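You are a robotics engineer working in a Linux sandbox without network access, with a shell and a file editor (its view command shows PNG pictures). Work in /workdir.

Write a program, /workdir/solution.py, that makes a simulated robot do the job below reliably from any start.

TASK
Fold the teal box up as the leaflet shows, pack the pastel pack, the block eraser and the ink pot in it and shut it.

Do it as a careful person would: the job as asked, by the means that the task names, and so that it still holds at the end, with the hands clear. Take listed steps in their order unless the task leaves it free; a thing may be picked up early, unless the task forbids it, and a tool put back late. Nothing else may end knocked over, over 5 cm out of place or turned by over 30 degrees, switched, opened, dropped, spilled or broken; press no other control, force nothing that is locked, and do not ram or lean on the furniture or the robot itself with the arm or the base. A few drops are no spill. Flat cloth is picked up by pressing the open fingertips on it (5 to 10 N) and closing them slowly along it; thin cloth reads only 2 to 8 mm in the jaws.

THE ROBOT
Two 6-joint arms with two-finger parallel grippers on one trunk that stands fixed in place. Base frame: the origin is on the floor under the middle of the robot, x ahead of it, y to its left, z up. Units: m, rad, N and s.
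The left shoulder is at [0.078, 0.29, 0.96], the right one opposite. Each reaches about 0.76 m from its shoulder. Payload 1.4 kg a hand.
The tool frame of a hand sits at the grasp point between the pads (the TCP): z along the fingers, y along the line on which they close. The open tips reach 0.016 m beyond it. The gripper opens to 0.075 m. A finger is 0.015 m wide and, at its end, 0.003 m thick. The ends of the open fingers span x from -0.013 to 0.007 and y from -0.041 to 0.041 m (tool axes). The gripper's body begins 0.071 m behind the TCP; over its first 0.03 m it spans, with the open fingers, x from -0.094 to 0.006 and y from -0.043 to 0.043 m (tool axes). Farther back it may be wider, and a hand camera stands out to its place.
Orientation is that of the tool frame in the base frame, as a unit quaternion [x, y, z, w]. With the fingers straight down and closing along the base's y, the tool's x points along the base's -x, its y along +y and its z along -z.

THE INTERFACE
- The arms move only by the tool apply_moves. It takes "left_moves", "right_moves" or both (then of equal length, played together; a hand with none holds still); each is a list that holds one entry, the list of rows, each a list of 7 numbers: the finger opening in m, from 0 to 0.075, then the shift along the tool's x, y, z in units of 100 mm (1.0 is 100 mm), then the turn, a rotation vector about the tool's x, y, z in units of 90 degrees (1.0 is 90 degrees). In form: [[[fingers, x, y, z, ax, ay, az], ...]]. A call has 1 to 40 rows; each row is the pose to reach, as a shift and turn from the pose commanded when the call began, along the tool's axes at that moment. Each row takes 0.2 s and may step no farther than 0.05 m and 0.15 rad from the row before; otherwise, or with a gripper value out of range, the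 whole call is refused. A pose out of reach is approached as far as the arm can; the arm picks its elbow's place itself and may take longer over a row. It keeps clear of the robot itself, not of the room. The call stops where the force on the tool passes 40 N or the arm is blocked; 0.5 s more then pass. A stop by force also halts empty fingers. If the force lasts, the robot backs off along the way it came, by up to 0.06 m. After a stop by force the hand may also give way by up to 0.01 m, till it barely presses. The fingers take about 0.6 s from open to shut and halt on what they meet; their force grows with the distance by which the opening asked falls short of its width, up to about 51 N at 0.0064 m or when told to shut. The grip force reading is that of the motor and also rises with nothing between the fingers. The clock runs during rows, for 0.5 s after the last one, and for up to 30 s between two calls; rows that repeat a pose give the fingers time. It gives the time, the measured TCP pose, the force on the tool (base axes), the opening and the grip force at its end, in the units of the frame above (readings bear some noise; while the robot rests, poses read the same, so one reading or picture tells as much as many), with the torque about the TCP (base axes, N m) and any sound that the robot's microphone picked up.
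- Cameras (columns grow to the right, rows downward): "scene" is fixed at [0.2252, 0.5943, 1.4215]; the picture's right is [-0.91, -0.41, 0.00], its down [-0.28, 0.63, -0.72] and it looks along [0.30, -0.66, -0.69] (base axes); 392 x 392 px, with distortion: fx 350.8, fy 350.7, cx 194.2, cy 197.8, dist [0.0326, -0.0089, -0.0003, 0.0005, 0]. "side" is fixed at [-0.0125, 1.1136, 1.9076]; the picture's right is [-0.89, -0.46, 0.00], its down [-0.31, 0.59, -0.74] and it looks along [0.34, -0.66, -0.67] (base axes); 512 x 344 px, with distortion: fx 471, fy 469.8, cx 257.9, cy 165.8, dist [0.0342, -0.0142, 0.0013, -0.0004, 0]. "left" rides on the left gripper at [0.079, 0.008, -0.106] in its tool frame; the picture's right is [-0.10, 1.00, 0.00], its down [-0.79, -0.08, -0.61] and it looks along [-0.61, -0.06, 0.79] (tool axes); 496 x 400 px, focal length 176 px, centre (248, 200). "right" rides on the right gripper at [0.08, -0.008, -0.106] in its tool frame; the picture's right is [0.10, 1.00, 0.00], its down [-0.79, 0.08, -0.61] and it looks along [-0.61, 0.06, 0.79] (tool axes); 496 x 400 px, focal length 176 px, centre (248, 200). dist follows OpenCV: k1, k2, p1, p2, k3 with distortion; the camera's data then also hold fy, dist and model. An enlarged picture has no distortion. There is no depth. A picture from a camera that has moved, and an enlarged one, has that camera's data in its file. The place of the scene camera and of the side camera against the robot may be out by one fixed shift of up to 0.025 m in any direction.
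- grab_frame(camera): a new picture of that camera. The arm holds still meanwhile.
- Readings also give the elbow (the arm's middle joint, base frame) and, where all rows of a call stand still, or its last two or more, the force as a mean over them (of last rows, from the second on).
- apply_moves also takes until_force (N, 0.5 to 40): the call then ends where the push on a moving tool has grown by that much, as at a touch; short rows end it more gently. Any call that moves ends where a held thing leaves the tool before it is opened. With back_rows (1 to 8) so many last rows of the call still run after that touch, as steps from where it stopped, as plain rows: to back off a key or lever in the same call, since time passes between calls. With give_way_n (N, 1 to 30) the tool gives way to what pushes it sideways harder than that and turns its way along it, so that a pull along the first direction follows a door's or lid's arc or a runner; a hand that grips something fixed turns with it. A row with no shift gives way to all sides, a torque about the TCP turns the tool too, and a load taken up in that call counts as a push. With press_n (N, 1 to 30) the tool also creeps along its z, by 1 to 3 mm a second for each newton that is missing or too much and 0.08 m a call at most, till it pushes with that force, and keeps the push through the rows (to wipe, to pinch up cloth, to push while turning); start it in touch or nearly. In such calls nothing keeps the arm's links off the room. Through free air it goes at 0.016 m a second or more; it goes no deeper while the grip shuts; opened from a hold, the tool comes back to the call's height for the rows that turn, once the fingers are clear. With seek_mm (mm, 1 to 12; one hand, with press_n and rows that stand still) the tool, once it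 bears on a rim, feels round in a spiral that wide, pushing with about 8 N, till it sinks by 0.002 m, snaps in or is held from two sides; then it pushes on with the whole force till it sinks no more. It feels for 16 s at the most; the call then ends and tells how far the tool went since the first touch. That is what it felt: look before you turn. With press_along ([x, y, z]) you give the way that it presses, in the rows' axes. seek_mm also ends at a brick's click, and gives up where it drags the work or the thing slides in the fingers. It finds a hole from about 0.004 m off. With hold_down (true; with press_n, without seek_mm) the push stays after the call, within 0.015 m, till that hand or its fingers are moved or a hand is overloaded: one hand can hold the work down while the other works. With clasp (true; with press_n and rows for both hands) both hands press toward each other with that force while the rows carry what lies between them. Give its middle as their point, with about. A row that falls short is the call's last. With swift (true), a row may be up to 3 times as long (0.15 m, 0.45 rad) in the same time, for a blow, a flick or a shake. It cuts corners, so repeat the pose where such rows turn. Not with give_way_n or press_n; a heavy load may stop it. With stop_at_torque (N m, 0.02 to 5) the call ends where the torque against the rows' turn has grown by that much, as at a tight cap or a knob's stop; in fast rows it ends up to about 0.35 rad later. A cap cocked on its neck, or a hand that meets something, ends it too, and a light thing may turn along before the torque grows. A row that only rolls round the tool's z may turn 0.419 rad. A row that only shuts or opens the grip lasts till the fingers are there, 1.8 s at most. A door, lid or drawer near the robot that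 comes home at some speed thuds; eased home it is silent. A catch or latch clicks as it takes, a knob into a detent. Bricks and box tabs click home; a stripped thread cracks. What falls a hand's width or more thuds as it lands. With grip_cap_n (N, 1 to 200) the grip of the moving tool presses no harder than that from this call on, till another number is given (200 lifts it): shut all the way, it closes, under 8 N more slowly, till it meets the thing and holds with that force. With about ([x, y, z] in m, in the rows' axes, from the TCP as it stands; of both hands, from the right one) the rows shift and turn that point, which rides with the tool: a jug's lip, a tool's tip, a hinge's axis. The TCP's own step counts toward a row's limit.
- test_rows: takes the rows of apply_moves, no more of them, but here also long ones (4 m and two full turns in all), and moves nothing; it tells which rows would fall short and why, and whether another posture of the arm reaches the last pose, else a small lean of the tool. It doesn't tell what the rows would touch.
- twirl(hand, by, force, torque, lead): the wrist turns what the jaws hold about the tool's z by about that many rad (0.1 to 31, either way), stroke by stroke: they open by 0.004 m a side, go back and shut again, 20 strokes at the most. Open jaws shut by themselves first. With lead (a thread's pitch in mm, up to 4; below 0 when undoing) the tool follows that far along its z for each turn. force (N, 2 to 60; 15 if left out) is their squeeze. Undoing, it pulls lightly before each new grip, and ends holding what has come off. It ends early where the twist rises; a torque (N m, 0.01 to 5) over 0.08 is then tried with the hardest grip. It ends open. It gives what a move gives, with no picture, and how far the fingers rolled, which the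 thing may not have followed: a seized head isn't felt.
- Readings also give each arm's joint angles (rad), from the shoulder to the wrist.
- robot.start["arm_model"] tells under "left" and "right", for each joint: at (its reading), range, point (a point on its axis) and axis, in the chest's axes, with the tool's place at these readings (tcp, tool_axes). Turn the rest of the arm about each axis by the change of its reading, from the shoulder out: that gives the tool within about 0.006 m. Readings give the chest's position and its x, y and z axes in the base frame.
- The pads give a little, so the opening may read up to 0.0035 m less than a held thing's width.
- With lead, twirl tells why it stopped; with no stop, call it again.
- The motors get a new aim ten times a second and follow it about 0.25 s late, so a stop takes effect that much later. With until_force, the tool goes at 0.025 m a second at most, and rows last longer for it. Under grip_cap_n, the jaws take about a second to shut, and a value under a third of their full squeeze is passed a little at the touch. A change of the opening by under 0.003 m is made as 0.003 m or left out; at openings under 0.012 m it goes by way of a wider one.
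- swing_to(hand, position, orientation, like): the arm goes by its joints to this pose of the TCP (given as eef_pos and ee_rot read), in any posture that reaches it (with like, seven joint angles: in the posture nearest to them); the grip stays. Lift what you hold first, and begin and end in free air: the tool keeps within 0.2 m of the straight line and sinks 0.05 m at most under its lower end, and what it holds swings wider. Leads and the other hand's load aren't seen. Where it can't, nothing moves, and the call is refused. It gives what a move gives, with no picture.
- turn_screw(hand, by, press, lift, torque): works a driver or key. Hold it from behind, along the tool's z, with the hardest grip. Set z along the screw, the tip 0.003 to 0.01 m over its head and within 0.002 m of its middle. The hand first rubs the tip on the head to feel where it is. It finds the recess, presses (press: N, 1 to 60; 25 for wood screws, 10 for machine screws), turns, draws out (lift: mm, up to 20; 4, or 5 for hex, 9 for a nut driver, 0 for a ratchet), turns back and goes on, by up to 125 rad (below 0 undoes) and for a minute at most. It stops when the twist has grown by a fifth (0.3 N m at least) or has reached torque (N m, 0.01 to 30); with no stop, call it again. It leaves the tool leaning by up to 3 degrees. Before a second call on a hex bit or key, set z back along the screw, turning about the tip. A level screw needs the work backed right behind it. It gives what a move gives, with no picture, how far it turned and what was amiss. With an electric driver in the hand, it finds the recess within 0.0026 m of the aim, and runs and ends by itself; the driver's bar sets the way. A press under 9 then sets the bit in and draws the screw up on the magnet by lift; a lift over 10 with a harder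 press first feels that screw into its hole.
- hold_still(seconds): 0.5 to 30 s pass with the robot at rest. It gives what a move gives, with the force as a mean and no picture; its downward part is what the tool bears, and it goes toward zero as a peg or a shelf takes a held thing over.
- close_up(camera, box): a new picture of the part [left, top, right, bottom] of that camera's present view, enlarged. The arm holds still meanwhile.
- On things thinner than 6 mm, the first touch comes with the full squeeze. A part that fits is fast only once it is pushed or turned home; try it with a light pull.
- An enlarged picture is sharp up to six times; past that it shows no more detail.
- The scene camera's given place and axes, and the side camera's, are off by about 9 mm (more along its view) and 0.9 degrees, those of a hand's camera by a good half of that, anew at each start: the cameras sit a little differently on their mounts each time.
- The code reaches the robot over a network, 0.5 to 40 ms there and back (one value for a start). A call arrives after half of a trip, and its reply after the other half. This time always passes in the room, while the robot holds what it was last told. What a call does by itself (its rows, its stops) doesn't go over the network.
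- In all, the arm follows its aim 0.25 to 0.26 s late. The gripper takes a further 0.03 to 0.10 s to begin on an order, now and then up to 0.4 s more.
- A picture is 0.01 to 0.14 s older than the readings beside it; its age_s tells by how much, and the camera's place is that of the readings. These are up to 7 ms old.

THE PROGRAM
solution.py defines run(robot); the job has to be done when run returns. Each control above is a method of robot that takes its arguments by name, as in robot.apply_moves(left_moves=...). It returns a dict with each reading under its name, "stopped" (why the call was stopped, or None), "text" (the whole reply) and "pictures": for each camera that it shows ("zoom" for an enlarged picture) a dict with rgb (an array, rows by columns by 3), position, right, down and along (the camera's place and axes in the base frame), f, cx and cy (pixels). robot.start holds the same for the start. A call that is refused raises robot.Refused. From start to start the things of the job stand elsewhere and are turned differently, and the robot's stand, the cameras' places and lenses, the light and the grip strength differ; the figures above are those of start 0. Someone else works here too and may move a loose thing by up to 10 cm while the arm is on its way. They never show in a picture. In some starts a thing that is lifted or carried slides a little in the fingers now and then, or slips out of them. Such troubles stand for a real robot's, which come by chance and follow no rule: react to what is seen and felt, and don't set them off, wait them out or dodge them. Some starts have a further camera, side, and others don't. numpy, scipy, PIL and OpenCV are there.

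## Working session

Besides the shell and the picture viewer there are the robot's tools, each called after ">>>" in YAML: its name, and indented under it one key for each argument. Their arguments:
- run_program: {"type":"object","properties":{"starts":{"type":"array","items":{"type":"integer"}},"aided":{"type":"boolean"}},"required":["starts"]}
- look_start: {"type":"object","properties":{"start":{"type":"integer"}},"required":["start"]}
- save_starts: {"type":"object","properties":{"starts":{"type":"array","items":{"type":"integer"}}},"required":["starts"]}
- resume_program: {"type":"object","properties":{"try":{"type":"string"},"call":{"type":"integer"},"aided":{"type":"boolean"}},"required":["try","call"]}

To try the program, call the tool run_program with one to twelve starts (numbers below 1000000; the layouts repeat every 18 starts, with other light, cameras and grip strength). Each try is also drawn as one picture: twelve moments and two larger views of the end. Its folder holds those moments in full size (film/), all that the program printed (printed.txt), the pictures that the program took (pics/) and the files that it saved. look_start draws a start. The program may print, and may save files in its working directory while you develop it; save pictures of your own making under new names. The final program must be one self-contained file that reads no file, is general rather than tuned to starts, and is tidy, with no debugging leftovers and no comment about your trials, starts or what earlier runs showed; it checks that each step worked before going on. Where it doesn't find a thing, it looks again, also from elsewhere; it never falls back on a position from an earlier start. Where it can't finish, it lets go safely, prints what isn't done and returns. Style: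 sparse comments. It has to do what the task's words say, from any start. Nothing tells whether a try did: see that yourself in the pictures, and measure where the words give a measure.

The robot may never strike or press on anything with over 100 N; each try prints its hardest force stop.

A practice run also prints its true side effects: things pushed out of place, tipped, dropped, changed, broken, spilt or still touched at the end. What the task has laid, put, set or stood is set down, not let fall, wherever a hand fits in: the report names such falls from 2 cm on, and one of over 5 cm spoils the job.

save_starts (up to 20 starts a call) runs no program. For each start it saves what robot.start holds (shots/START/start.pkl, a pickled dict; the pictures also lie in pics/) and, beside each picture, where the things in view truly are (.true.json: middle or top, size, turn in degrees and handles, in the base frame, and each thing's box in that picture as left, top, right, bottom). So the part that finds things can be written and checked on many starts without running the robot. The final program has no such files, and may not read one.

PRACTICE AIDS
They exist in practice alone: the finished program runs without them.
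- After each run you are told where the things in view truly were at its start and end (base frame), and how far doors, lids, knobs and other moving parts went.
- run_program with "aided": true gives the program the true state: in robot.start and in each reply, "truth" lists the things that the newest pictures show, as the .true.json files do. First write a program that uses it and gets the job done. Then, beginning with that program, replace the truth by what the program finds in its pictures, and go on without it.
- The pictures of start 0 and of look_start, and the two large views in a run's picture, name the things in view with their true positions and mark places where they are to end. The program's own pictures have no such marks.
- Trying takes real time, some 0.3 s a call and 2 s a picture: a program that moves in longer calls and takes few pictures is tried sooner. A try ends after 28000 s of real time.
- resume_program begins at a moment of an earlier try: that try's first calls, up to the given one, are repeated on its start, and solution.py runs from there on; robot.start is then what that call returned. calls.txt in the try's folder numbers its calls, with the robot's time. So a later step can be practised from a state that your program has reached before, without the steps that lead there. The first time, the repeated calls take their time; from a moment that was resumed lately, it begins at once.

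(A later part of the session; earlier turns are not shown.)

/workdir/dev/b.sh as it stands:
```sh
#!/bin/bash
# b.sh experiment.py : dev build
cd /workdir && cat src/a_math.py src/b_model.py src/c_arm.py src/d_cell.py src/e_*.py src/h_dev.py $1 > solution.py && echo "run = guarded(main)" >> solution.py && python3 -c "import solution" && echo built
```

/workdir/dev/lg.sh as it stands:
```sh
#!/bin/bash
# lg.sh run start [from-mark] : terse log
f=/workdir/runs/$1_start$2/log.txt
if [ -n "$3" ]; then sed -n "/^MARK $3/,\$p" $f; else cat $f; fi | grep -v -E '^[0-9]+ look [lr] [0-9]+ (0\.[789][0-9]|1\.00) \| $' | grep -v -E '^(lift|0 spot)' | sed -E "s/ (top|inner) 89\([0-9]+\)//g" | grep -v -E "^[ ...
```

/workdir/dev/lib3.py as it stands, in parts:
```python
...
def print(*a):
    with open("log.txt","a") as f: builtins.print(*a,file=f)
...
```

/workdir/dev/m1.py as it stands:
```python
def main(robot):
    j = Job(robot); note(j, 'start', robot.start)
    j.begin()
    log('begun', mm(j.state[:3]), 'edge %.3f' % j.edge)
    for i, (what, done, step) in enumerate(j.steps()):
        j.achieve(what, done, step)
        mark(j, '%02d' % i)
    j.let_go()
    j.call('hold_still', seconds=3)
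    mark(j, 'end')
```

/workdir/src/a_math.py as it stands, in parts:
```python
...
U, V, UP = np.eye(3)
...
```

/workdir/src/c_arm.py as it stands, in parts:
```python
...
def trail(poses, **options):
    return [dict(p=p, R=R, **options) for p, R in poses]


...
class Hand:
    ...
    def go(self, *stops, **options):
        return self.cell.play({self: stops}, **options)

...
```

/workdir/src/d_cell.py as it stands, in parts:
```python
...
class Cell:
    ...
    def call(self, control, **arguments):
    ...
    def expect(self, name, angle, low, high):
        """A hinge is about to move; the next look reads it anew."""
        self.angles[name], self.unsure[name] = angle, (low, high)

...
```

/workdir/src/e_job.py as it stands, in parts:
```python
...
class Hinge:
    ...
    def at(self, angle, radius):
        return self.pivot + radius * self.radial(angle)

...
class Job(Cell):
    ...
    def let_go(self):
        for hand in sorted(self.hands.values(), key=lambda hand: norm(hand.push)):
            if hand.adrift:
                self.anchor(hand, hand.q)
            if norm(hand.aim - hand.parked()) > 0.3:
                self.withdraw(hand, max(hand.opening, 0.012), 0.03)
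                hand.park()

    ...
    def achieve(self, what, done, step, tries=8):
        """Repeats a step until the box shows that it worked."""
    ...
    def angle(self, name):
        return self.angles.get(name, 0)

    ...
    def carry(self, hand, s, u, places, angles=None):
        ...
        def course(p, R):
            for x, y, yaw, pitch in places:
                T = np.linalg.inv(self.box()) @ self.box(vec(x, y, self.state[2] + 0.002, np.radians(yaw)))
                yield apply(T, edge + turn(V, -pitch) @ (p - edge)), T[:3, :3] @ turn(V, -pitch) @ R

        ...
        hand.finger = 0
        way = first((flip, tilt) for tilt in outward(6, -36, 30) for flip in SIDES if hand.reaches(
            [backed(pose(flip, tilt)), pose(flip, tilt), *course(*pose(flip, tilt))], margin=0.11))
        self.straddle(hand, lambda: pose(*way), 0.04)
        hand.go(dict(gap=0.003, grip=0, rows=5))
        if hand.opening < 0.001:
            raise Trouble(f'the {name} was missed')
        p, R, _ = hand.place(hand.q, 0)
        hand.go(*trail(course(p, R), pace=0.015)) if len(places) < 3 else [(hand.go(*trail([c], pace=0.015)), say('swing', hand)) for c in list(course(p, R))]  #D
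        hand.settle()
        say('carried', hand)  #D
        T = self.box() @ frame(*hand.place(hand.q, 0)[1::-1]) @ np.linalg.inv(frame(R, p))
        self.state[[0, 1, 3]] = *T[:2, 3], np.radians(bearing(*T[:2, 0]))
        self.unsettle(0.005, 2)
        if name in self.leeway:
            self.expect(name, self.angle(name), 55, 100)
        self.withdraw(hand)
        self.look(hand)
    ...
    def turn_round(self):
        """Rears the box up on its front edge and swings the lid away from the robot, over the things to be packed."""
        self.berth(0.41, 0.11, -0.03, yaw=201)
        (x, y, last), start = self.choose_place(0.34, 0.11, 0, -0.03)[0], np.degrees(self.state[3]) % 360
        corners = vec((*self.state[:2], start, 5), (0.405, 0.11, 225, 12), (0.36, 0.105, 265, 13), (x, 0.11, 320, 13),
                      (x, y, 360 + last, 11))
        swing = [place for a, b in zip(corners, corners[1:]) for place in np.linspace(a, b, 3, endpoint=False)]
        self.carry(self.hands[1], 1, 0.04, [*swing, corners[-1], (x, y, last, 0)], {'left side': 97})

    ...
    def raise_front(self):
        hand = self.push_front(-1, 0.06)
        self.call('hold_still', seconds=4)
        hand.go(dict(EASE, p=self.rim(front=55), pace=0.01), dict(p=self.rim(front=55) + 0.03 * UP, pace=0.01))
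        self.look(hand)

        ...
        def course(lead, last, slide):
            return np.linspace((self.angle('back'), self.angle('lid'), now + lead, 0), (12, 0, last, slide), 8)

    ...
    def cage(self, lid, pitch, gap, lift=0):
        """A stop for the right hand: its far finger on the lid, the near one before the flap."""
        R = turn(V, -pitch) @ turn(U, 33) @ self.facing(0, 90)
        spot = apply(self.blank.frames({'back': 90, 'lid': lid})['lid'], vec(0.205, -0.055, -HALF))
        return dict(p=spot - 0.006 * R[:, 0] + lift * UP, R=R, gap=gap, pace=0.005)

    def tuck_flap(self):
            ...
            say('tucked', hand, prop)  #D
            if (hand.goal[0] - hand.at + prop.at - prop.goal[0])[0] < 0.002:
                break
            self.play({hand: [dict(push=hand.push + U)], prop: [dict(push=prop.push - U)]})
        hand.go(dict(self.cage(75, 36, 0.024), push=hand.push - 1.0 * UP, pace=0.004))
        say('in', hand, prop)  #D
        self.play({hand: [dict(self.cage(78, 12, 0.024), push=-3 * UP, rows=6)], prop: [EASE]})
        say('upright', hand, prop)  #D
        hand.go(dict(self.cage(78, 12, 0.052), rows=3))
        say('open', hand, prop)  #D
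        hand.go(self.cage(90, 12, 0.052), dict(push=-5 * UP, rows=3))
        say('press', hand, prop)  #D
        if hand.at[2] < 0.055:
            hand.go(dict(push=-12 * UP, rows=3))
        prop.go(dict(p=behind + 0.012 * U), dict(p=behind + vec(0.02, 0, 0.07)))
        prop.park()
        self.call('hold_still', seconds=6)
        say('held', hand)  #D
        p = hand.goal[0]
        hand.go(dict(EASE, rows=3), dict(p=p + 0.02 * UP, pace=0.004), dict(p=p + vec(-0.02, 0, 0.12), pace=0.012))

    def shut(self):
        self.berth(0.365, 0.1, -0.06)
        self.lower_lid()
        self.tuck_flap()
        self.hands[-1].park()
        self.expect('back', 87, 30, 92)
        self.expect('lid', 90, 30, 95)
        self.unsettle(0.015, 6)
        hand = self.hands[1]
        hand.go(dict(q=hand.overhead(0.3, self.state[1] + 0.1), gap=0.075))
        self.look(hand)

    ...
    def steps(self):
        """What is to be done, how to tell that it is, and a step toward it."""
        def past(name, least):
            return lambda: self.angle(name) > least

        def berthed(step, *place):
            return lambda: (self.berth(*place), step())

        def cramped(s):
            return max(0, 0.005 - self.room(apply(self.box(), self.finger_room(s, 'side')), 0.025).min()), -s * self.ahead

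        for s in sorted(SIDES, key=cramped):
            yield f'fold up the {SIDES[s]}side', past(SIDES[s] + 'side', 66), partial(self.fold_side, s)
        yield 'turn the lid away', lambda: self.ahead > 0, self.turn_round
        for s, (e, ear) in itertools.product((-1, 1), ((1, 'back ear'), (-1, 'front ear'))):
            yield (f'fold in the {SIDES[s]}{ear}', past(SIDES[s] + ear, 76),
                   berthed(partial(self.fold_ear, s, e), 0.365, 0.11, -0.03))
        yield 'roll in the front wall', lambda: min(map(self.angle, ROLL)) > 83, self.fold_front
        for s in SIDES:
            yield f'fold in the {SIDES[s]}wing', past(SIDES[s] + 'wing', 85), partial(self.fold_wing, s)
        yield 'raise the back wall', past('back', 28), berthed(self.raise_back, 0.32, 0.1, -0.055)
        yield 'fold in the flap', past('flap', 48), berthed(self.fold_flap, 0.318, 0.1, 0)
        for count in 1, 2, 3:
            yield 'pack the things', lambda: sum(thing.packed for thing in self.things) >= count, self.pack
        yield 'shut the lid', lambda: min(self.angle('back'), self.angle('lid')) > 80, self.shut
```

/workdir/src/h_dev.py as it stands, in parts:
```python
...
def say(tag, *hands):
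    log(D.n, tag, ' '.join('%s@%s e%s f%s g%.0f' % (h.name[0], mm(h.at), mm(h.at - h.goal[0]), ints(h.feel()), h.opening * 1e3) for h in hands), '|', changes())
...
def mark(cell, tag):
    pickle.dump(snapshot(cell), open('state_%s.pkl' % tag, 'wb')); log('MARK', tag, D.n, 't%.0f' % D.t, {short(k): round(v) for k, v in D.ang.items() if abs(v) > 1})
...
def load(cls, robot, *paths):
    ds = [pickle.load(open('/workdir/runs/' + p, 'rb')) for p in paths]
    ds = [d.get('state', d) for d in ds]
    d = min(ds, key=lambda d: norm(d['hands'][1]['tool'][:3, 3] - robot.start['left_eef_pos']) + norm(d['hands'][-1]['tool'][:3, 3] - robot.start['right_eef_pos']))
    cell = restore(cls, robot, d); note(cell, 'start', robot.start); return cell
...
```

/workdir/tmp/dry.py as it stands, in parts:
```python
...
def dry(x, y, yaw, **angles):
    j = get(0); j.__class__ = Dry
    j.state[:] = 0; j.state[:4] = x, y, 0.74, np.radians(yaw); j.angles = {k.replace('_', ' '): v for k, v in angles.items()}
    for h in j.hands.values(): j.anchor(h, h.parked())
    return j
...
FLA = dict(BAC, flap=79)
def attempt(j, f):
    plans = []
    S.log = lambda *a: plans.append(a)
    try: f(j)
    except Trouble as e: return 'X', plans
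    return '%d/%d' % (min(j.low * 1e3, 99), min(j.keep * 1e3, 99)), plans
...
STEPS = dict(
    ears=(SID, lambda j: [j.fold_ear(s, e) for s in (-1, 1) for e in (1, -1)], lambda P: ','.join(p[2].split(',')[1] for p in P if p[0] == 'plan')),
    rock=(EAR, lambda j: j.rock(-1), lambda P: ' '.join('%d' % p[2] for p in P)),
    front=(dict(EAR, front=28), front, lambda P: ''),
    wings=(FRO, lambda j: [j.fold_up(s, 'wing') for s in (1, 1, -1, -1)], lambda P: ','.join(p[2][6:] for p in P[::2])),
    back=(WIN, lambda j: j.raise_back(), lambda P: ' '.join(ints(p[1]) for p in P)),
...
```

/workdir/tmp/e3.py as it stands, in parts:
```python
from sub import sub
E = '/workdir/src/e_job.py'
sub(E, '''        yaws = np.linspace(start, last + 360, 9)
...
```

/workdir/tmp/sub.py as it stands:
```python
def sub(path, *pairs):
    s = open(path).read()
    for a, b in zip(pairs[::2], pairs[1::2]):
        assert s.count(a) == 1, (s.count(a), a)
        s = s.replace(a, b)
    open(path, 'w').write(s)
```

```bash
cd /workdir/tmp && sed -i 's/-0.03, yaw=201)/-0.03, yaw=207)/' ../src/e_job.py && ../dev/b.sh dev/m1.py && (python3 dry3.py "(8,)" v > o1.txt 2>&1 & python3 dry3.py "(12,)" v > o2.txt 2>&1; wait; head -3 o1.txt; cat o2.txt | cut -c1-200); cd .. ; for s in 0 7 15; do echo "== $s"; W=150 dev/lg.sh 055 $s | grep -E "pry|!!|>>|MARK" | sed -E "s/ \{.*//" | tr '\n' ';' | cut -c1-2500; echo; done
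```

```text
built
== 8 edge 0.195
    the left side 73/99 berth 430,110 174.0 gain 0.130
   n the lid away 99/82 berth 410,140 207.0 gain 0.090
== 12 edge 0.160
   the right side 73/99 berth 420,50 174.0 gain 0.026
   n the lid away 99/95 berth 410,110 201.0 gain 0.090
   right back ear 23/40  0,150 (80, 1, 0)
   ight front ear 51/7  40,150 (80, -1, -12)
    left back ear 10/30  0,125 (80, -1, 0);  91,150 (80, 1, 0)
   left front ear 16/16  0,100 (80, -1, 12);  77,150 (80, 1, 0)
   the front wall 16/-14 (-1, 8) 62.0 0.09; -15; 0
    the left wing 67/48 berth 312,70 0.0 gain 0.026
    the back wall 17/12 berth 320,100 0.0 gain 0.021; (5, 56)
   ld in the flap 38/30 -25 48 120 0
   ack the things 99/11 berth 365,100 0.0 gain 0.045; pastel pack 6 45 -13/8 90/8
   ack the things 99/99 block eraser 6 28 -262/12 75/12
   ack the things 99/40 ink pot 6 32 6/12 15/12
== 0
pry 7/0/8 11/-0/11 15/-0/15 18/-0/17 33/0/31 49/1/46;MARK 00 30 t60;pry 7/-0/6 8/-1/6 13/-0/11 13/-0/11 16/-0/14 25/-0/20 134/34/9;MARK 01 73 t135;MARK 02 73 t135;MARK 03 73 t135;MARK 04 73 t135;MARK 05 89 t173;MARK 06 98 t198;MARK 07 123 t255;MARK 08 143 t304;   >> 202 heard: click, click;MARK 09 207 t417;pry 2/-1/8 8/-1/12 8/-1/13 11/-1/14 18/-1/20 151/23/10;MARK 10 255 t520;pry 10/-0/10 12/-0/10 16/-0/12 19/-0/15 27/-0/20 35/-0/26 34/-1/26 154/52/8;MARK 11 298 t617;MARK 12 313 t662;   >> 322 stopped in row 8 (left hand): the held thing left the tool; the commanded pose is now the measured one;   >> 323 stopped in row 1 (left hand): the held thing left the tool; the commanded pose is now the measured one;   >> 326 stopped in row 6 (left hand): the held thing left the tool; the commanded pose is now the measured one;MARK 13 332 t711;MARK 14 362 t766;MARK 15 378 t800;MARK 16 397 t838;436 !! shut the lid: the box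 is not seen where it should be  | ;

== 7
pry 6/-0/8 11/-1/12 13/-1/13 15/-1/15 23/-1/21 33/-0/30 38/-0/33 47/1/41;MARK 00 31 t62;pry 6/-0/4 8/-0/5 10/-1/6 16/-0/12 16/-0/12 20/-0/15 33/1/27 136/46/9;MARK 01 69 t134;MARK 02 69 t134;MARK 03 69 t134;MARK 04 69 t134;MARK 05 88 t176;MARK 06 98 t202;MARK 07 123 t260;MARK 08 145 t308;   >> 221 heard: click, click;MARK 09 226 t452;pry -4/-0/4 13/-1/17 19/-1/21 21/-1/23 24/-1/25 44/-1/40;MARK 10 281 t559;pry 2/-1/5 13/-1/12 14/-1/12 15/-1/14 19/-1/15 20/-1/16 25/-1/19 27/-1/21 149/63/7;MARK 11 325 t659;MARK 12 340 t704;   >> 356 stopped in row 8 (left hand): the held thing left the tool; the commanded pose is now the measured one;   >> 359 stopped in row 4 (left hand): the held thing left the tool; the commanded pose is now the measured one;   >> 363 stopped in row 5 (left hand): the held thing left the tool; the commanded pose is now the measured one;MARK 13 366 t764;MARK 14 412 t841;MARK 15 432 t876;MARK 16 449 t910;484 !! shut the lid: the box is not seen where it should be  | ;

== 15
pry 8/-0/8 14/-0/13 15/-0/15 24/-0/22 30/-0/28 126/1/10;MARK 00 29 t60;pry 8/-0/6 10/-0/8 15/-0/13 16/-0/13 20/0/17 24/0/20 121/8/9;MARK 01 69 t131;MARK 02 69 t131;MARK 03 69 t131;MARK 04 69 t131;MARK 05 84 t168;MARK 06 94 t194;MARK 07 117 t249;MARK 08 142 t299;   >> 204 heard: click, click;MARK 09 209 t418;pry -1/-1/5 5/-1/9 5/-1/9 11/-1/12 12/-1/13 15/-1/16 91/-7/9;MARK 10 248 t493;pry 7/-1/6 15/-0/12 15/-0/12 151/36/0;pry 5/-0/4 8/-0/6 13/-0/9 13/-0/9 14/-1/10 18/-0/12 147/54/0;pry 7/-0/7 9/-0/8 12/-0/10 13/-1/10 17/-0/12 17/-1/13 21/-1/15 145/57/1;   >> 311 stopped in row 3 (right hand): the arm was blocked; the commanded pose is now the measured one;311 !! fold in the right wing: a move was cut short  | ;pry 5/-0/7 18/-0/16 20/-0/17 20/-0/18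 22/-0/18 26/-1/21 26/-1/22 33/-0/26 42/0/34;MARK 11 369 t733;MARK 12 386 t778;   >> 393 stopped in row 8 (left hand): the held thing left the tool; the commanded pose is now the measured one;   >> 399 stopped in row 8 (left hand): the held thing left the tool; the commanded pose is now the measured one;MARK 13 402 t819;MARK 14 430 t874;MARK 15 449 t906;MARK 16 471 t940;MARK 17 545 t1113;
```

```bash
cd /workdir && cat > dev/x9.py <<'EOF'
STATES = ['055_start0/state_12.pkl', '055_start7/state_12.pkl', '055_start15/state_12.pkl', '055_start8/state_01.pkl']
def main(robot):
    j = load(Job, robot, *STATES)
    reversed_ = j.ahead < 0
    for i, (what, done, step) in enumerate(j.steps()):
        if 'pack' in what: continue
        j.achieve(what, done, step, tries=2 if 'shut' not in what else 1)
        mark(j, '%02d' % i)
        if reversed_ and 'turn' in what: return
    j.let_go()
    j.call('hold_still', seconds=20)
    mark(j, 'end')
EOF
dev/b.sh dev/x9.py
```

```text
built
```

>>> resume_program:
  try: "055_start8"
  call: 70
  aided: true

```text
start 8: the program ran to its end; ended at 184 s after 34 calls; force stops 0; side effects: none; picture: runs/057_start8/film.png
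truly, at the start (base frame, m): teal box middle [0.493, 0.11, 0.742], turned 109.0 degrees; pastel pack middle [0.267, -0.105, 0.748], turned -75.0 degrees; teal box inside top [0.491, 0.11, 0.743], turned 109.0 degrees; block eraser middle [0.416, -0.108, 0.748], turned -75.0 degrees; ink pot middle [0.491, -0.092, 0.755], turned -27.0 degrees; teal box right back ear middle [0.372, 0.198, 0.742], turned to 0.0 degrees (shut 90.0, open 0.0); teal box right lid wing middle [0.296, 0.161, 0.742], turned to 0.0 degrees (shut 90.0, open 0.0); teal box right side middle [0.452, 0.227, 0.742], turned to -0.0 degrees (shut 90.0, open 0.0); teal box back wall middle [0.412, 0.082, 0.742], turned to -0.0 degrees (shut 90.0, open 0.0); teal box lid middle [0.336, 0.056, 0.742], turned to 0.1 degrees (shut 90.0, open 0.0); teal box left lid wing middle [0.37, -0.052, 0.742], turned to 0.0 degrees (shut 90.0, open 0.0); teal box lid flap middle [0.264, 0.031, 0.742], turned to -0.0 degrees (shut 90.0, open 0.0); teal box right front ear middle [0.535, 0.255, 0.742], turned to -0.0 degrees (shut 90.0, open 0.0); folded red t-shirt middle [0.395, 0.42, 0.771], turned -89.0 degrees; teal box left back ear middle [0.453, -0.034, 0.742], turned to 0.0 degrees (shut 90.0, open 0.0); teal box front wall middle [0.574, 0.139, 0.742], turned to -0.1 degrees (shut 90.0, open 0.0)
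truly, at the end (base frame, m): teal box middle [0.339, 0.109, 0.742], turned -88.0 degrees; pastel pack middle [0.267, -0.105, 0.748], turned -75.0 degrees; teal box inside top [0.341, 0.109, 0.743], turned -88.0 degrees; block eraser middle [0.416, -0.108, 0.748], turned -75.0 degrees; ink pot middle [0.491, -0.092, 0.755], turned -27.0 degrees; teal box left back ear middle [0.421, 0.216, 0.763], turned to 0.7 degrees (shut 90.0, open 0.0); teal box left side middle [0.336, 0.214, 0.763], turned to 78.4 degrees (shut 90.0, open 0.0); teal box back wall middle [0.425, 0.111, 0.742], turned to -0.0 degrees (shut 90.0, open 0.0); teal box left lid wing middle [0.505, 0.226, 0.742], turned to 0.0 degrees (shut 90.0, open 0.0); teal box left front ear middle [0.248, 0.212, 0.763], turned to -0.2 degrees (shut 90.0, open 0.0); teal box lid middle [0.505, 0.113, 0.742], turned to 0.0 degrees (shut 90.0, open 0.0); teal box front wall middle [0.253, 0.106, 0.742], turned to 0.6 degrees (shut 90.0, open 0.0); teal box wall top middle [0.228, 0.106, 0.742], turned to 0.5 degrees (shut 90.0, open 0.0); teal box right back ear middle [0.427, 0.005, 0.762], turned to -0.5 degrees (shut 90.0, open 0.0); teal box right side middle [0.342, 0.003, 0.763], turned to 79.3 degrees (shut 90.0, open 0.0); folded red t-shirt middle [0.395, 0.42, 0.771], turned -89.0 degrees
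truly, parts that move: teal box right back ear turns from 90 (shut) to 0 (open) degrees: 0 at the start, -0.5 to 0 on the way, -0.5 at the end; teal box right lid wing turns from 90 (shut) to 0 (open) degrees: 0 at the start, 0 to 0 on the way, 0 at the end; teal box right side turns from 90 (shut) to 0 (open) degrees: -0 at the start, -0 to 134.4 on the way, 79.3 at the end; teal box back wall turns from 90 (shut) to 0 (open) degrees: -0 at the start, -1.4 to 2.1 on the way, -0 at the end; teal box lid turns from 90 (shut) to 0 (open) degrees: 0.1 at the start, -0.4 to 0.7 on the way, 0 at the end; teal box left lid wing turns from 90 (shut) to 0 (open) degrees: 0 at the start, 0 to 0 on the way, 0 at the end; teal box lid flap turns from 90 (shut) to 0 (open) degrees: -0 at the start, -0 to -0 on the way, -0 at the end; teal box right front ear turns from 90 (shut) to 0 (open) degrees: -0 at the start, -0.6 to -0 on the way, -0.6 at the end
```

>>> resume_program:
  try: "055_start0"
  call: 313
  aided: true

```text
start 0: the program ran to its end; ended at 834 s after 68 calls; force stops 0; side effects: none; picture: runs/058_start0/film.png
truly, at the start (base frame, m): teal box middle [0.411, 0.104, 0.741], turned -85.0 degrees; pastel pack middle [0.433, -0.11, 0.748], turned -36.0 degrees; teal box inside top [0.413, 0.104, 0.743], turned -85.0 degrees; block eraser middle [0.319, -0.12, 0.748], turned 38.0 degrees; ink pot middle [0.638, -0.056, 0.755], turned 167.0 degrees; teal box wall top middle [0.301, 0.094, 0.741], turned to -0.0 degrees (shut 90.0, open 0.0); teal box front wall middle [0.326, 0.096, 0.741], turned to -0.0 degrees (shut 90.0, open 0.0); teal box inner wall middle [0.276, 0.092, 0.741], turned to 0.0 degrees (shut 90.0,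 open 0.0); teal box left front ear middle [0.313, 0.219, 0.741], turned to -0.0 degrees (shut 90.0, open 0.0); teal box right front ear middle [0.334, -0.026, 0.741], turned to -0.0 degrees (shut 90.0, open 0.0); teal box left side middle [0.4, 0.227, 0.741], turned to 0.0 degrees (shut 90.0, open 0.0); teal box right side middle [0.422, -0.019, 0.741], turned to 0.0 degrees (shut 90.0, open 0.0); teal box back wall middle [0.496, 0.111, 0.741], turned to -0.0 degrees (shut 90.0, open 0.0); teal box left back ear middle [0.485, 0.234, 0.741], turned to 0.0 degrees (shut 90.0, open 0.0); teal box right back ear middle [0.506, -0.011, 0.741], turned to 0.0 degrees (shut 90.0, open 0.0); teal box lid middle [0.577, 0.118, 0.741], turned to -0.0 degrees (shut 90.0, open 0.0)
truly, at the end (base frame, m): teal box middle [0.34, 0.103, 0.741], turned -82.0 degrees; pastel pack middle [0.433, -0.11, 0.748], turned -36.0 degrees; teal box inside top [0.342, 0.103, 0.743], turned -82.0 degrees; block eraser middle [0.319, -0.12, 0.748], turned 38.0 degrees; ink pot middle [0.638, -0.056, 0.755], turned 167.0 degrees; folded red t-shirt middle [0.445, 0.42, 0.771], turned -89.0 degrees; teal box left side middle [0.326, 0.204, 0.763], turned to 89.8 degrees (shut 90.0, open 0.0); folded red t-shirt middle [0.455, 0.424, 0.75], turned -91.0 degrees; teal box left lid wing middle [0.332, 0.2, 0.765], turned to 90.6 degrees (shut 90.0, open 0.0); teal box left front ear middle [0.27, 0.169, 0.763], turned to 89.5 degrees (shut 90.0, open 0.0); teal box left back ear middle [0.39, 0.188, 0.763], turned to 89.4 degrees (shut 90.0, open 0.0); teal box wall top middle [0.279, 0.095, 0.785], turned to 86.4 degrees (shut 90.0, open 0.0); teal box lid middle [0.347, 0.104, 0.781], turned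 to 95.9 degrees (shut 90.0, open 0.0); teal box inner wall middle [0.283, 0.095, 0.764], turned to 92.6 degrees (shut 90.0, open 0.0); teal box front wall middle [0.276, 0.094, 0.763], turned to 89.3 degrees (shut 90.0, open 0.0); teal box lid flap middle [0.288, 0.096, 0.761], turned to 83.6 degrees (shut 90.0, open 0.0)
truly, parts that move: teal box wall top turns from 90 (shut) to 0 (open) degrees: -0 at the start, -0 to 96.7 on the way, 86.4 at the end; teal box front wall turns from 90 (shut) to 0 (open) degrees: -0 at the start, -0 to 91.5 on the way, 89.3 at the end; teal box inner wall turns from 90 (shut) to 0 (open) degrees: 0 at the start, 0 to 109.8 on the way, 92.6 at the end; teal box left front ear turns from 90 (shut) to 0 (open) degrees: -0 at the start, -0 to 145.7 on the way, 89.5 at the end; teal box right front ear turns from 90 (shut) to 0 (open) degrees: -0 at the start, -2.4 to 144.1 on the way, 89.5 at the end; teal box left side turns from 90 (shut) to 0 (open) degrees: 0 at the start, 0 to 132.4 on the way, 89.8 at the end; teal box right side turns from 90 (shut) to 0 (open) degrees: 0 at the start, 0 to 135.5 on the way, 89.8 at the end; teal box back wall turns from 90 (shut) to 0 (open) degrees: -0 at the start, -0.7 to 90.6 on the way, 87.3 at the end
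```

```bash
cd /workdir && W=170 dev/lg.sh 057 8 | tail -28; echo =====; W=170 dev/lg.sh 058 0 | tail -40
```

```text
MARK 00 70 t139 {'RS': 80, 'LS': 78}
MARK 01 70 t139 {'RS': 80, 'LS': 78}
berth 410,140 207.0 gain 0.091
75 look l 138 0.91 RS 85(80) LS 82(78) | box 0.434 0.117 176 t0 RS 80 LS 78
79 carried l@76,-110,28 e-2,0,0 f0,0,0 g2 | box 0.414 0.145 -152 t1 RS 85
81 look l 165 0.92 RS 83(80) | box 0.415 0.145 -152 t0 RS 80
84 look l 153 0.94 RS 83(80) | 
87 swing l@35,101,44 e-3,1,-1 f1,0,0 g2 | box 0.419 0.144 -151 t4 front 1 LS 97
88 swing l@31,117,55 e-2,6,3 f0,-1,-1 g3 | box 0.424 0.130 -147 t8 back -1 LS 91
89 swing l@27,122,61 e-1,2,1 f0,0,-1 g2 | box 0.416 0.124 -140 t9
90 swing l@19,130,70 e-5,2,2 f1,0,-1 g2 | box 0.418 0.117 -134 t10
91 swing l@9,121,70 e-4,1,1 f1,0,0 g2 | box 0.401 0.118 -122 t10 LS 92
92 swing l@2,104,65 e-3,-1,-5 f1,0,2 g2 | box 0.380 0.119 -108 t9 LS 93
93 swing l@-5,87,68 e-3,1,-3 f1,0,2 g2 | box 0.365 0.117 -95 t10
94 swing l@-21,55,67 e-2,-1,-4 f1,0,2 g2 | box 0.354 0.121 -76 t10
95 swing l@-26,20,66 e0,-1,-6 f0,0,2 g2 | box 0.342 0.121 -58 t10
96 swing l@-23,-18,69 e-1,-1,-2 f0,0,1 g2 | box 0.334 0.120 -40 t11 LS 92
97 swing l@-18,-41,65 e0,-2,-4 f0,1,2 g2 | box 0.332 0.118 -26 t10
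98 swing l@-7,-65,64 e1,-4,-2 f0,1,1 g2 | box 0.329 0.118 -13 t9
99 swing l@8,-83,63 e2,-3,-1 f0,1,0 g2 | box 0.327 0.115 0 t9
100 swing l@-5,-74,26 e-3,2,-1 f0,0,0 g2 | box 0.343 0.111 1 t2 back 2 LS 97
102 carried l@-2,-76,26 e-1,1,-1 f0,0,0 g2 | box 0.341 0.112 1 t3
104 look l 177 0.88 LS 81(78) | box 0.339 0.109 2 t0 back -0 LS 78
MARK 02 104 t184 {'RS': 79, 'LS': 78}
=====
MARK 00 313 t662 {'top': 86, 'front': 89, 'inner': 93, 'LFE': 90, 'RFE': 90, 'LS': 89, 'RS': 89, 'back': 42, 'LBE': 87, 'RBE': 86, 'LW': 91, 'RW': 95}
MARK 01 313 t662 {'top': 86, 'front': 89, 'inner': 93, 'LFE': 90, 'RFE': 90, 'LS': 89, 'RS': 89, 'back': 42, 'LBE': 87, 'RBE': 86, 'LW': 91, 'RW': 95}
MARK 02 313 t662 {'top': 86, 'front': 89, 'inner': 93, 'LFE': 90, 'RFE': 90, 'LS': 89, 'RS': 89, 'back': 42, 'LBE': 87, 'RBE': 86, 'LW': 91, 'RW': 95}
MARK 03 313 t662 {'top': 86, 'front': 89, 'inner': 93, 'LFE': 90, 'RFE': 90, 'LS': 89, 'RS': 89, 'back': 42, 'LBE': 87, 'RBE': 86, 'LW': 91, 'RW': 95}
MARK 04 313 t662 {'top': 86, 'front': 89, 'inner': 93, 'LFE': 90, 'RFE': 90, 'LS': 89, 'RS': 89, 'back': 42, 'LBE': 87, 'RBE': 86, 'LW': 91, 'RW': 95}
MARK 05 313 t662 {'top': 86, 'front': 89, 'inner': 93, 'LFE': 90, 'RFE': 90, 'LS': 89, 'RS': 89, 'back': 42, 'LBE': 87, 'RBE': 86, 'LW': 91, 'RW': 95}
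MARK 06 313 t662 {'top': 86, 'front': 89, 'inner': 93, 'LFE': 90, 'RFE': 90, 'LS': 89, 'RS': 89, 'back': 42, 'LBE': 87, 'RBE': 86, 'LW': 91, 'RW': 95}
MARK 07 313 t662 {'top': 86, 'front': 89, 'inner': 93, 'LFE': 90, 'RFE': 90, 'LS': 89, 'RS': 89, 'back': 42, 'LBE': 87, 'RBE': 86, 'LW': 91, 'RW': 95}
MARK 08 313 t662 {'top': 86, 'front': 89, 'inner': 93, 'LFE': 90, 'RFE': 90, 'LS': 89, 'RS': 89, 'back': 42, 'LBE': 87, 'RBE': 86, 'LW': 91, 'RW': 95}
MARK 09 313 t662 {'top': 86, 'front': 89, 'inner': 93, 'LFE': 90, 'RFE': 90, 'LS': 89, 'RS': 89, 'back': 42, 'LBE': 87, 'RBE': 86, 'LW': 91, 'RW': 95}
MARK 10 313 t662 {'top': 86, 'front': 89, 'inner': 93, 'LFE': 90, 'RFE': 90, 'LS': 89, 'RS': 89, 'back': 42, 'LBE': 87, 'RBE': 86, 'LW': 91, 'RW': 95}
plan flap -25 44 120 0
319 look l 238 0.85 | box 0.299 0.097 4 t0 top 86 front 89 inner 93 LFE 90 RFE 90 LS 89 RS 89 back 42 LBE 87 RBE 86 LW 91 RW 95
320 straddled l@194,16,111 e2,1,-2 f0,0,0 g66 | 
   >> 321 stopped in row 8 (left hand): the held thing left the tool; the commanded pose is now the measured one
322 forked l@193,15,103 e1,0,-9 f-1,0,0 g4 | box 0.296 0.099 3 t4 back 38 lid 3 flap 44
323 rolled l@189,18,87 e-9,3,-10 f1,0,0 g4 | box 0.285 0.100 3 t11 flap 62
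324 rolled l@197,20,49 e-14,5,-16 f1,-1,0 g4 | box 0.287 0.102 3 t26 flap 96
325 rolled l@197,21,21 e-17,6,-22 f1,0,0 g3 | box 0.292 0.104 3 t35 flap 119
329 look l 303 0.83 | box 0.302 0.096 5 t0 lid -0 flap 64
MARK 11 329 t700 {'top': 86, 'front': 89, 'inner': 93, 'LFE': 90, 'RFE': 90, 'LS': 89, 'RS': 89, 'back': 38, 'LBE': 87, 'RBE': 85, 'LW': 91, 'RW': 95, 'flap': 64}
berth 365,100 0.0 gain 0.061
337 carried l@58,105,26 e0,-1,-2 f0,0,1 g2 | box 0.354 0.103 2 t0
351 lid l@61,-1,142 e-2,-1,-2 f0,-1,-1 g0 r@-71,-28,33 e0,0,0 f0,0,0 g0 | box 0.353 0.103 4 t5 back 91 lid 11
352 lid l@39,-4,138 e-1,-1,0 f0,-2,-2 g0 r@-71,-28,33 e0,0,0 f0,0,0 g0 | box 0.353 0.103 4 t6 lid 22
353 lid l@17,-7,125 e-2,0,-2 f1,-2,-3 g0 r@-71,-27,33 e0,1,0 f0,0,0 g0 | lid 35
354 69 l@-10,-9,81 e5,0,-1 f-2,2,1 g0 r@-71,-27,33 e0,1,0 f0,0,1 g0 | box 0.349 0.107 7 t0 lid 68
358 over r@-29,-51,96 e-2,-1,-1 f0,0,0 g59 | 
363 caged r@-29,-51,80 e-2,-1,-4 f-1,-1,2 g59 l@72,-39,27 e1,1,-1 f0,0,1 g0 | LBE 90 RBE 90 lid 71
364 touch r@-28,-49,84 e-1,1,-1 f0,-1,1 g38 l@69,-39,27 e-2,1,-1 f0,0,1 g0 | box 0.345 0.108 5 t0 back 88 flap 68
365 tucked r@-33,-51,80 e-4,-1,-4 f4,0,0 g25 l@70,-38,28 e-2,2,0 f-3,0,1 g0 | box 0.347 0.107 5 t0 lid 76 flap 103
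366 tucked r@-32,-52,80 e-3,-2,-4 f4,0,0 g25 l@69,-38,28 e-2,2,0 f-4,0,1 g0 | box 0.347 0.106 6 t0 flap 104
367 in r@-32,-58,67 e-1,-8,-7 f3,0,0 g25 l@68,-38,28 e-3,2,0 f-4,0,1 g0 | box 0.344 0.103 9 t0 back 87 lid 83
368 upright r@-33,-57,63 e-1,-7,-6 f-1,0,0 g24 l@71,-39,28 e-1,1,0 f0,0,0 g0 | lid 85 flap 91
369 open r@-34,-58,63 e-2,-8,-7 f-1,0,0 g52 l@71,-39,28 e-1,1,0 f0,0,0 g0 | box 0.340 0.102 8 t0
370 press r@-37,-59,43 e-2,-9,-6 f-1,0,-3 g52 l@71,-39,28 e0,1,0 f0,0,0 g0 | lid 96 flap 84
374 held r@-38,-60,41 e-4,-10,-9 f-1,0,-9 g52 | 
378 look l 116 0.64 RBE 85(89) LBE 85(89) lid 91(96) flap 65(84) | 
MARK 15 378 t799 {'top': 86, 'front': 89, 'inner': 93, 'LFE': 90, 'RFE': 90, 'LS': 90, 'RS': 90, 'back': 87, 'LBE': 89, 'RBE': 89, 'lid': 96, 'LW': 91, 'RW': 95, 'flap': 
MARK end 381 t834 {'top': 86, 'front': 89, 'inner': 93, 'LFE': 90, 'RFE': 90, 'LS': 90, 'RS': 90, 'back': 87, 'LBE': 89, 'RBE': 89, 'lid': 96, 'LW': 91, 'RW': 95, 'flap':
```

```bash
cd /workdir/tmp && cat > e4.py <<'EOF'
from sub import sub
E = '/workdir/src/e_job.py'
sub(E, '''        hand.go(dict(self.cage(78, 12, 0.052), rows=3))
        say('open', hand, prop)  #D
        hand.go(self.cage(90, 12, 0.052), dict(push=-5 * UP, rows=3))
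        say('press', hand, prop)  #D
        if hand.at[2] < 0.055:
            hand.go(dict(push=-12 * UP, rows=3))
''', '''        for force in 2, 5, 9:
            hand.go(dict(self.cage(90, 0, 0.027), push=-force * UP, rows=3))
            say('press', hand, prop)  #D
            if hand.at[2] < 0.052:
                break
''', '''        self.expect('lid', 90, 30, 95)
''', '''        self.expect('lid', 92, 30, 98)
        self.expect('flap', 87, 55, 92)
''', "lambda: min(self.angle('back'), self.angle('lid')) > 80, self.shut", "lambda: self.angle('back') + self.angle('lid') > 168, self.shut",
"self.call('hold_still', seconds=6)", "self.call('hold_still', seconds=4)",
'''        hand.go(*trail(course(p, R), pace=0.015)) if len(places) < 3 else [(hand.go(*trail([c], pace=0.015)), say('swing', hand)) for c in list(course(p, R))]  #D
''', '''        hand.go(*trail(course(p, R), pace=0.015))
''')
EOF
python3 e4.py && ../dev/b.sh dev/m1.py && python3 - <<'EOF'
from dry import *
import sys
for x in (0.345, 0.365, 0.39):
    print(x, [attempt(dry(x, y, 0, **FLA), STEPS['shut'][1])[0] for y in (0.05, 0.1, 0.15, 0.19)])
EOF
```

```text
built
0.345 ['24/0', '24/0', '24/0', '24/0']
0.365 ['24/15', '24/15', '24/16', '24/17']
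0.39 ['24/29', '24/29', '24/30', '24/30']
```

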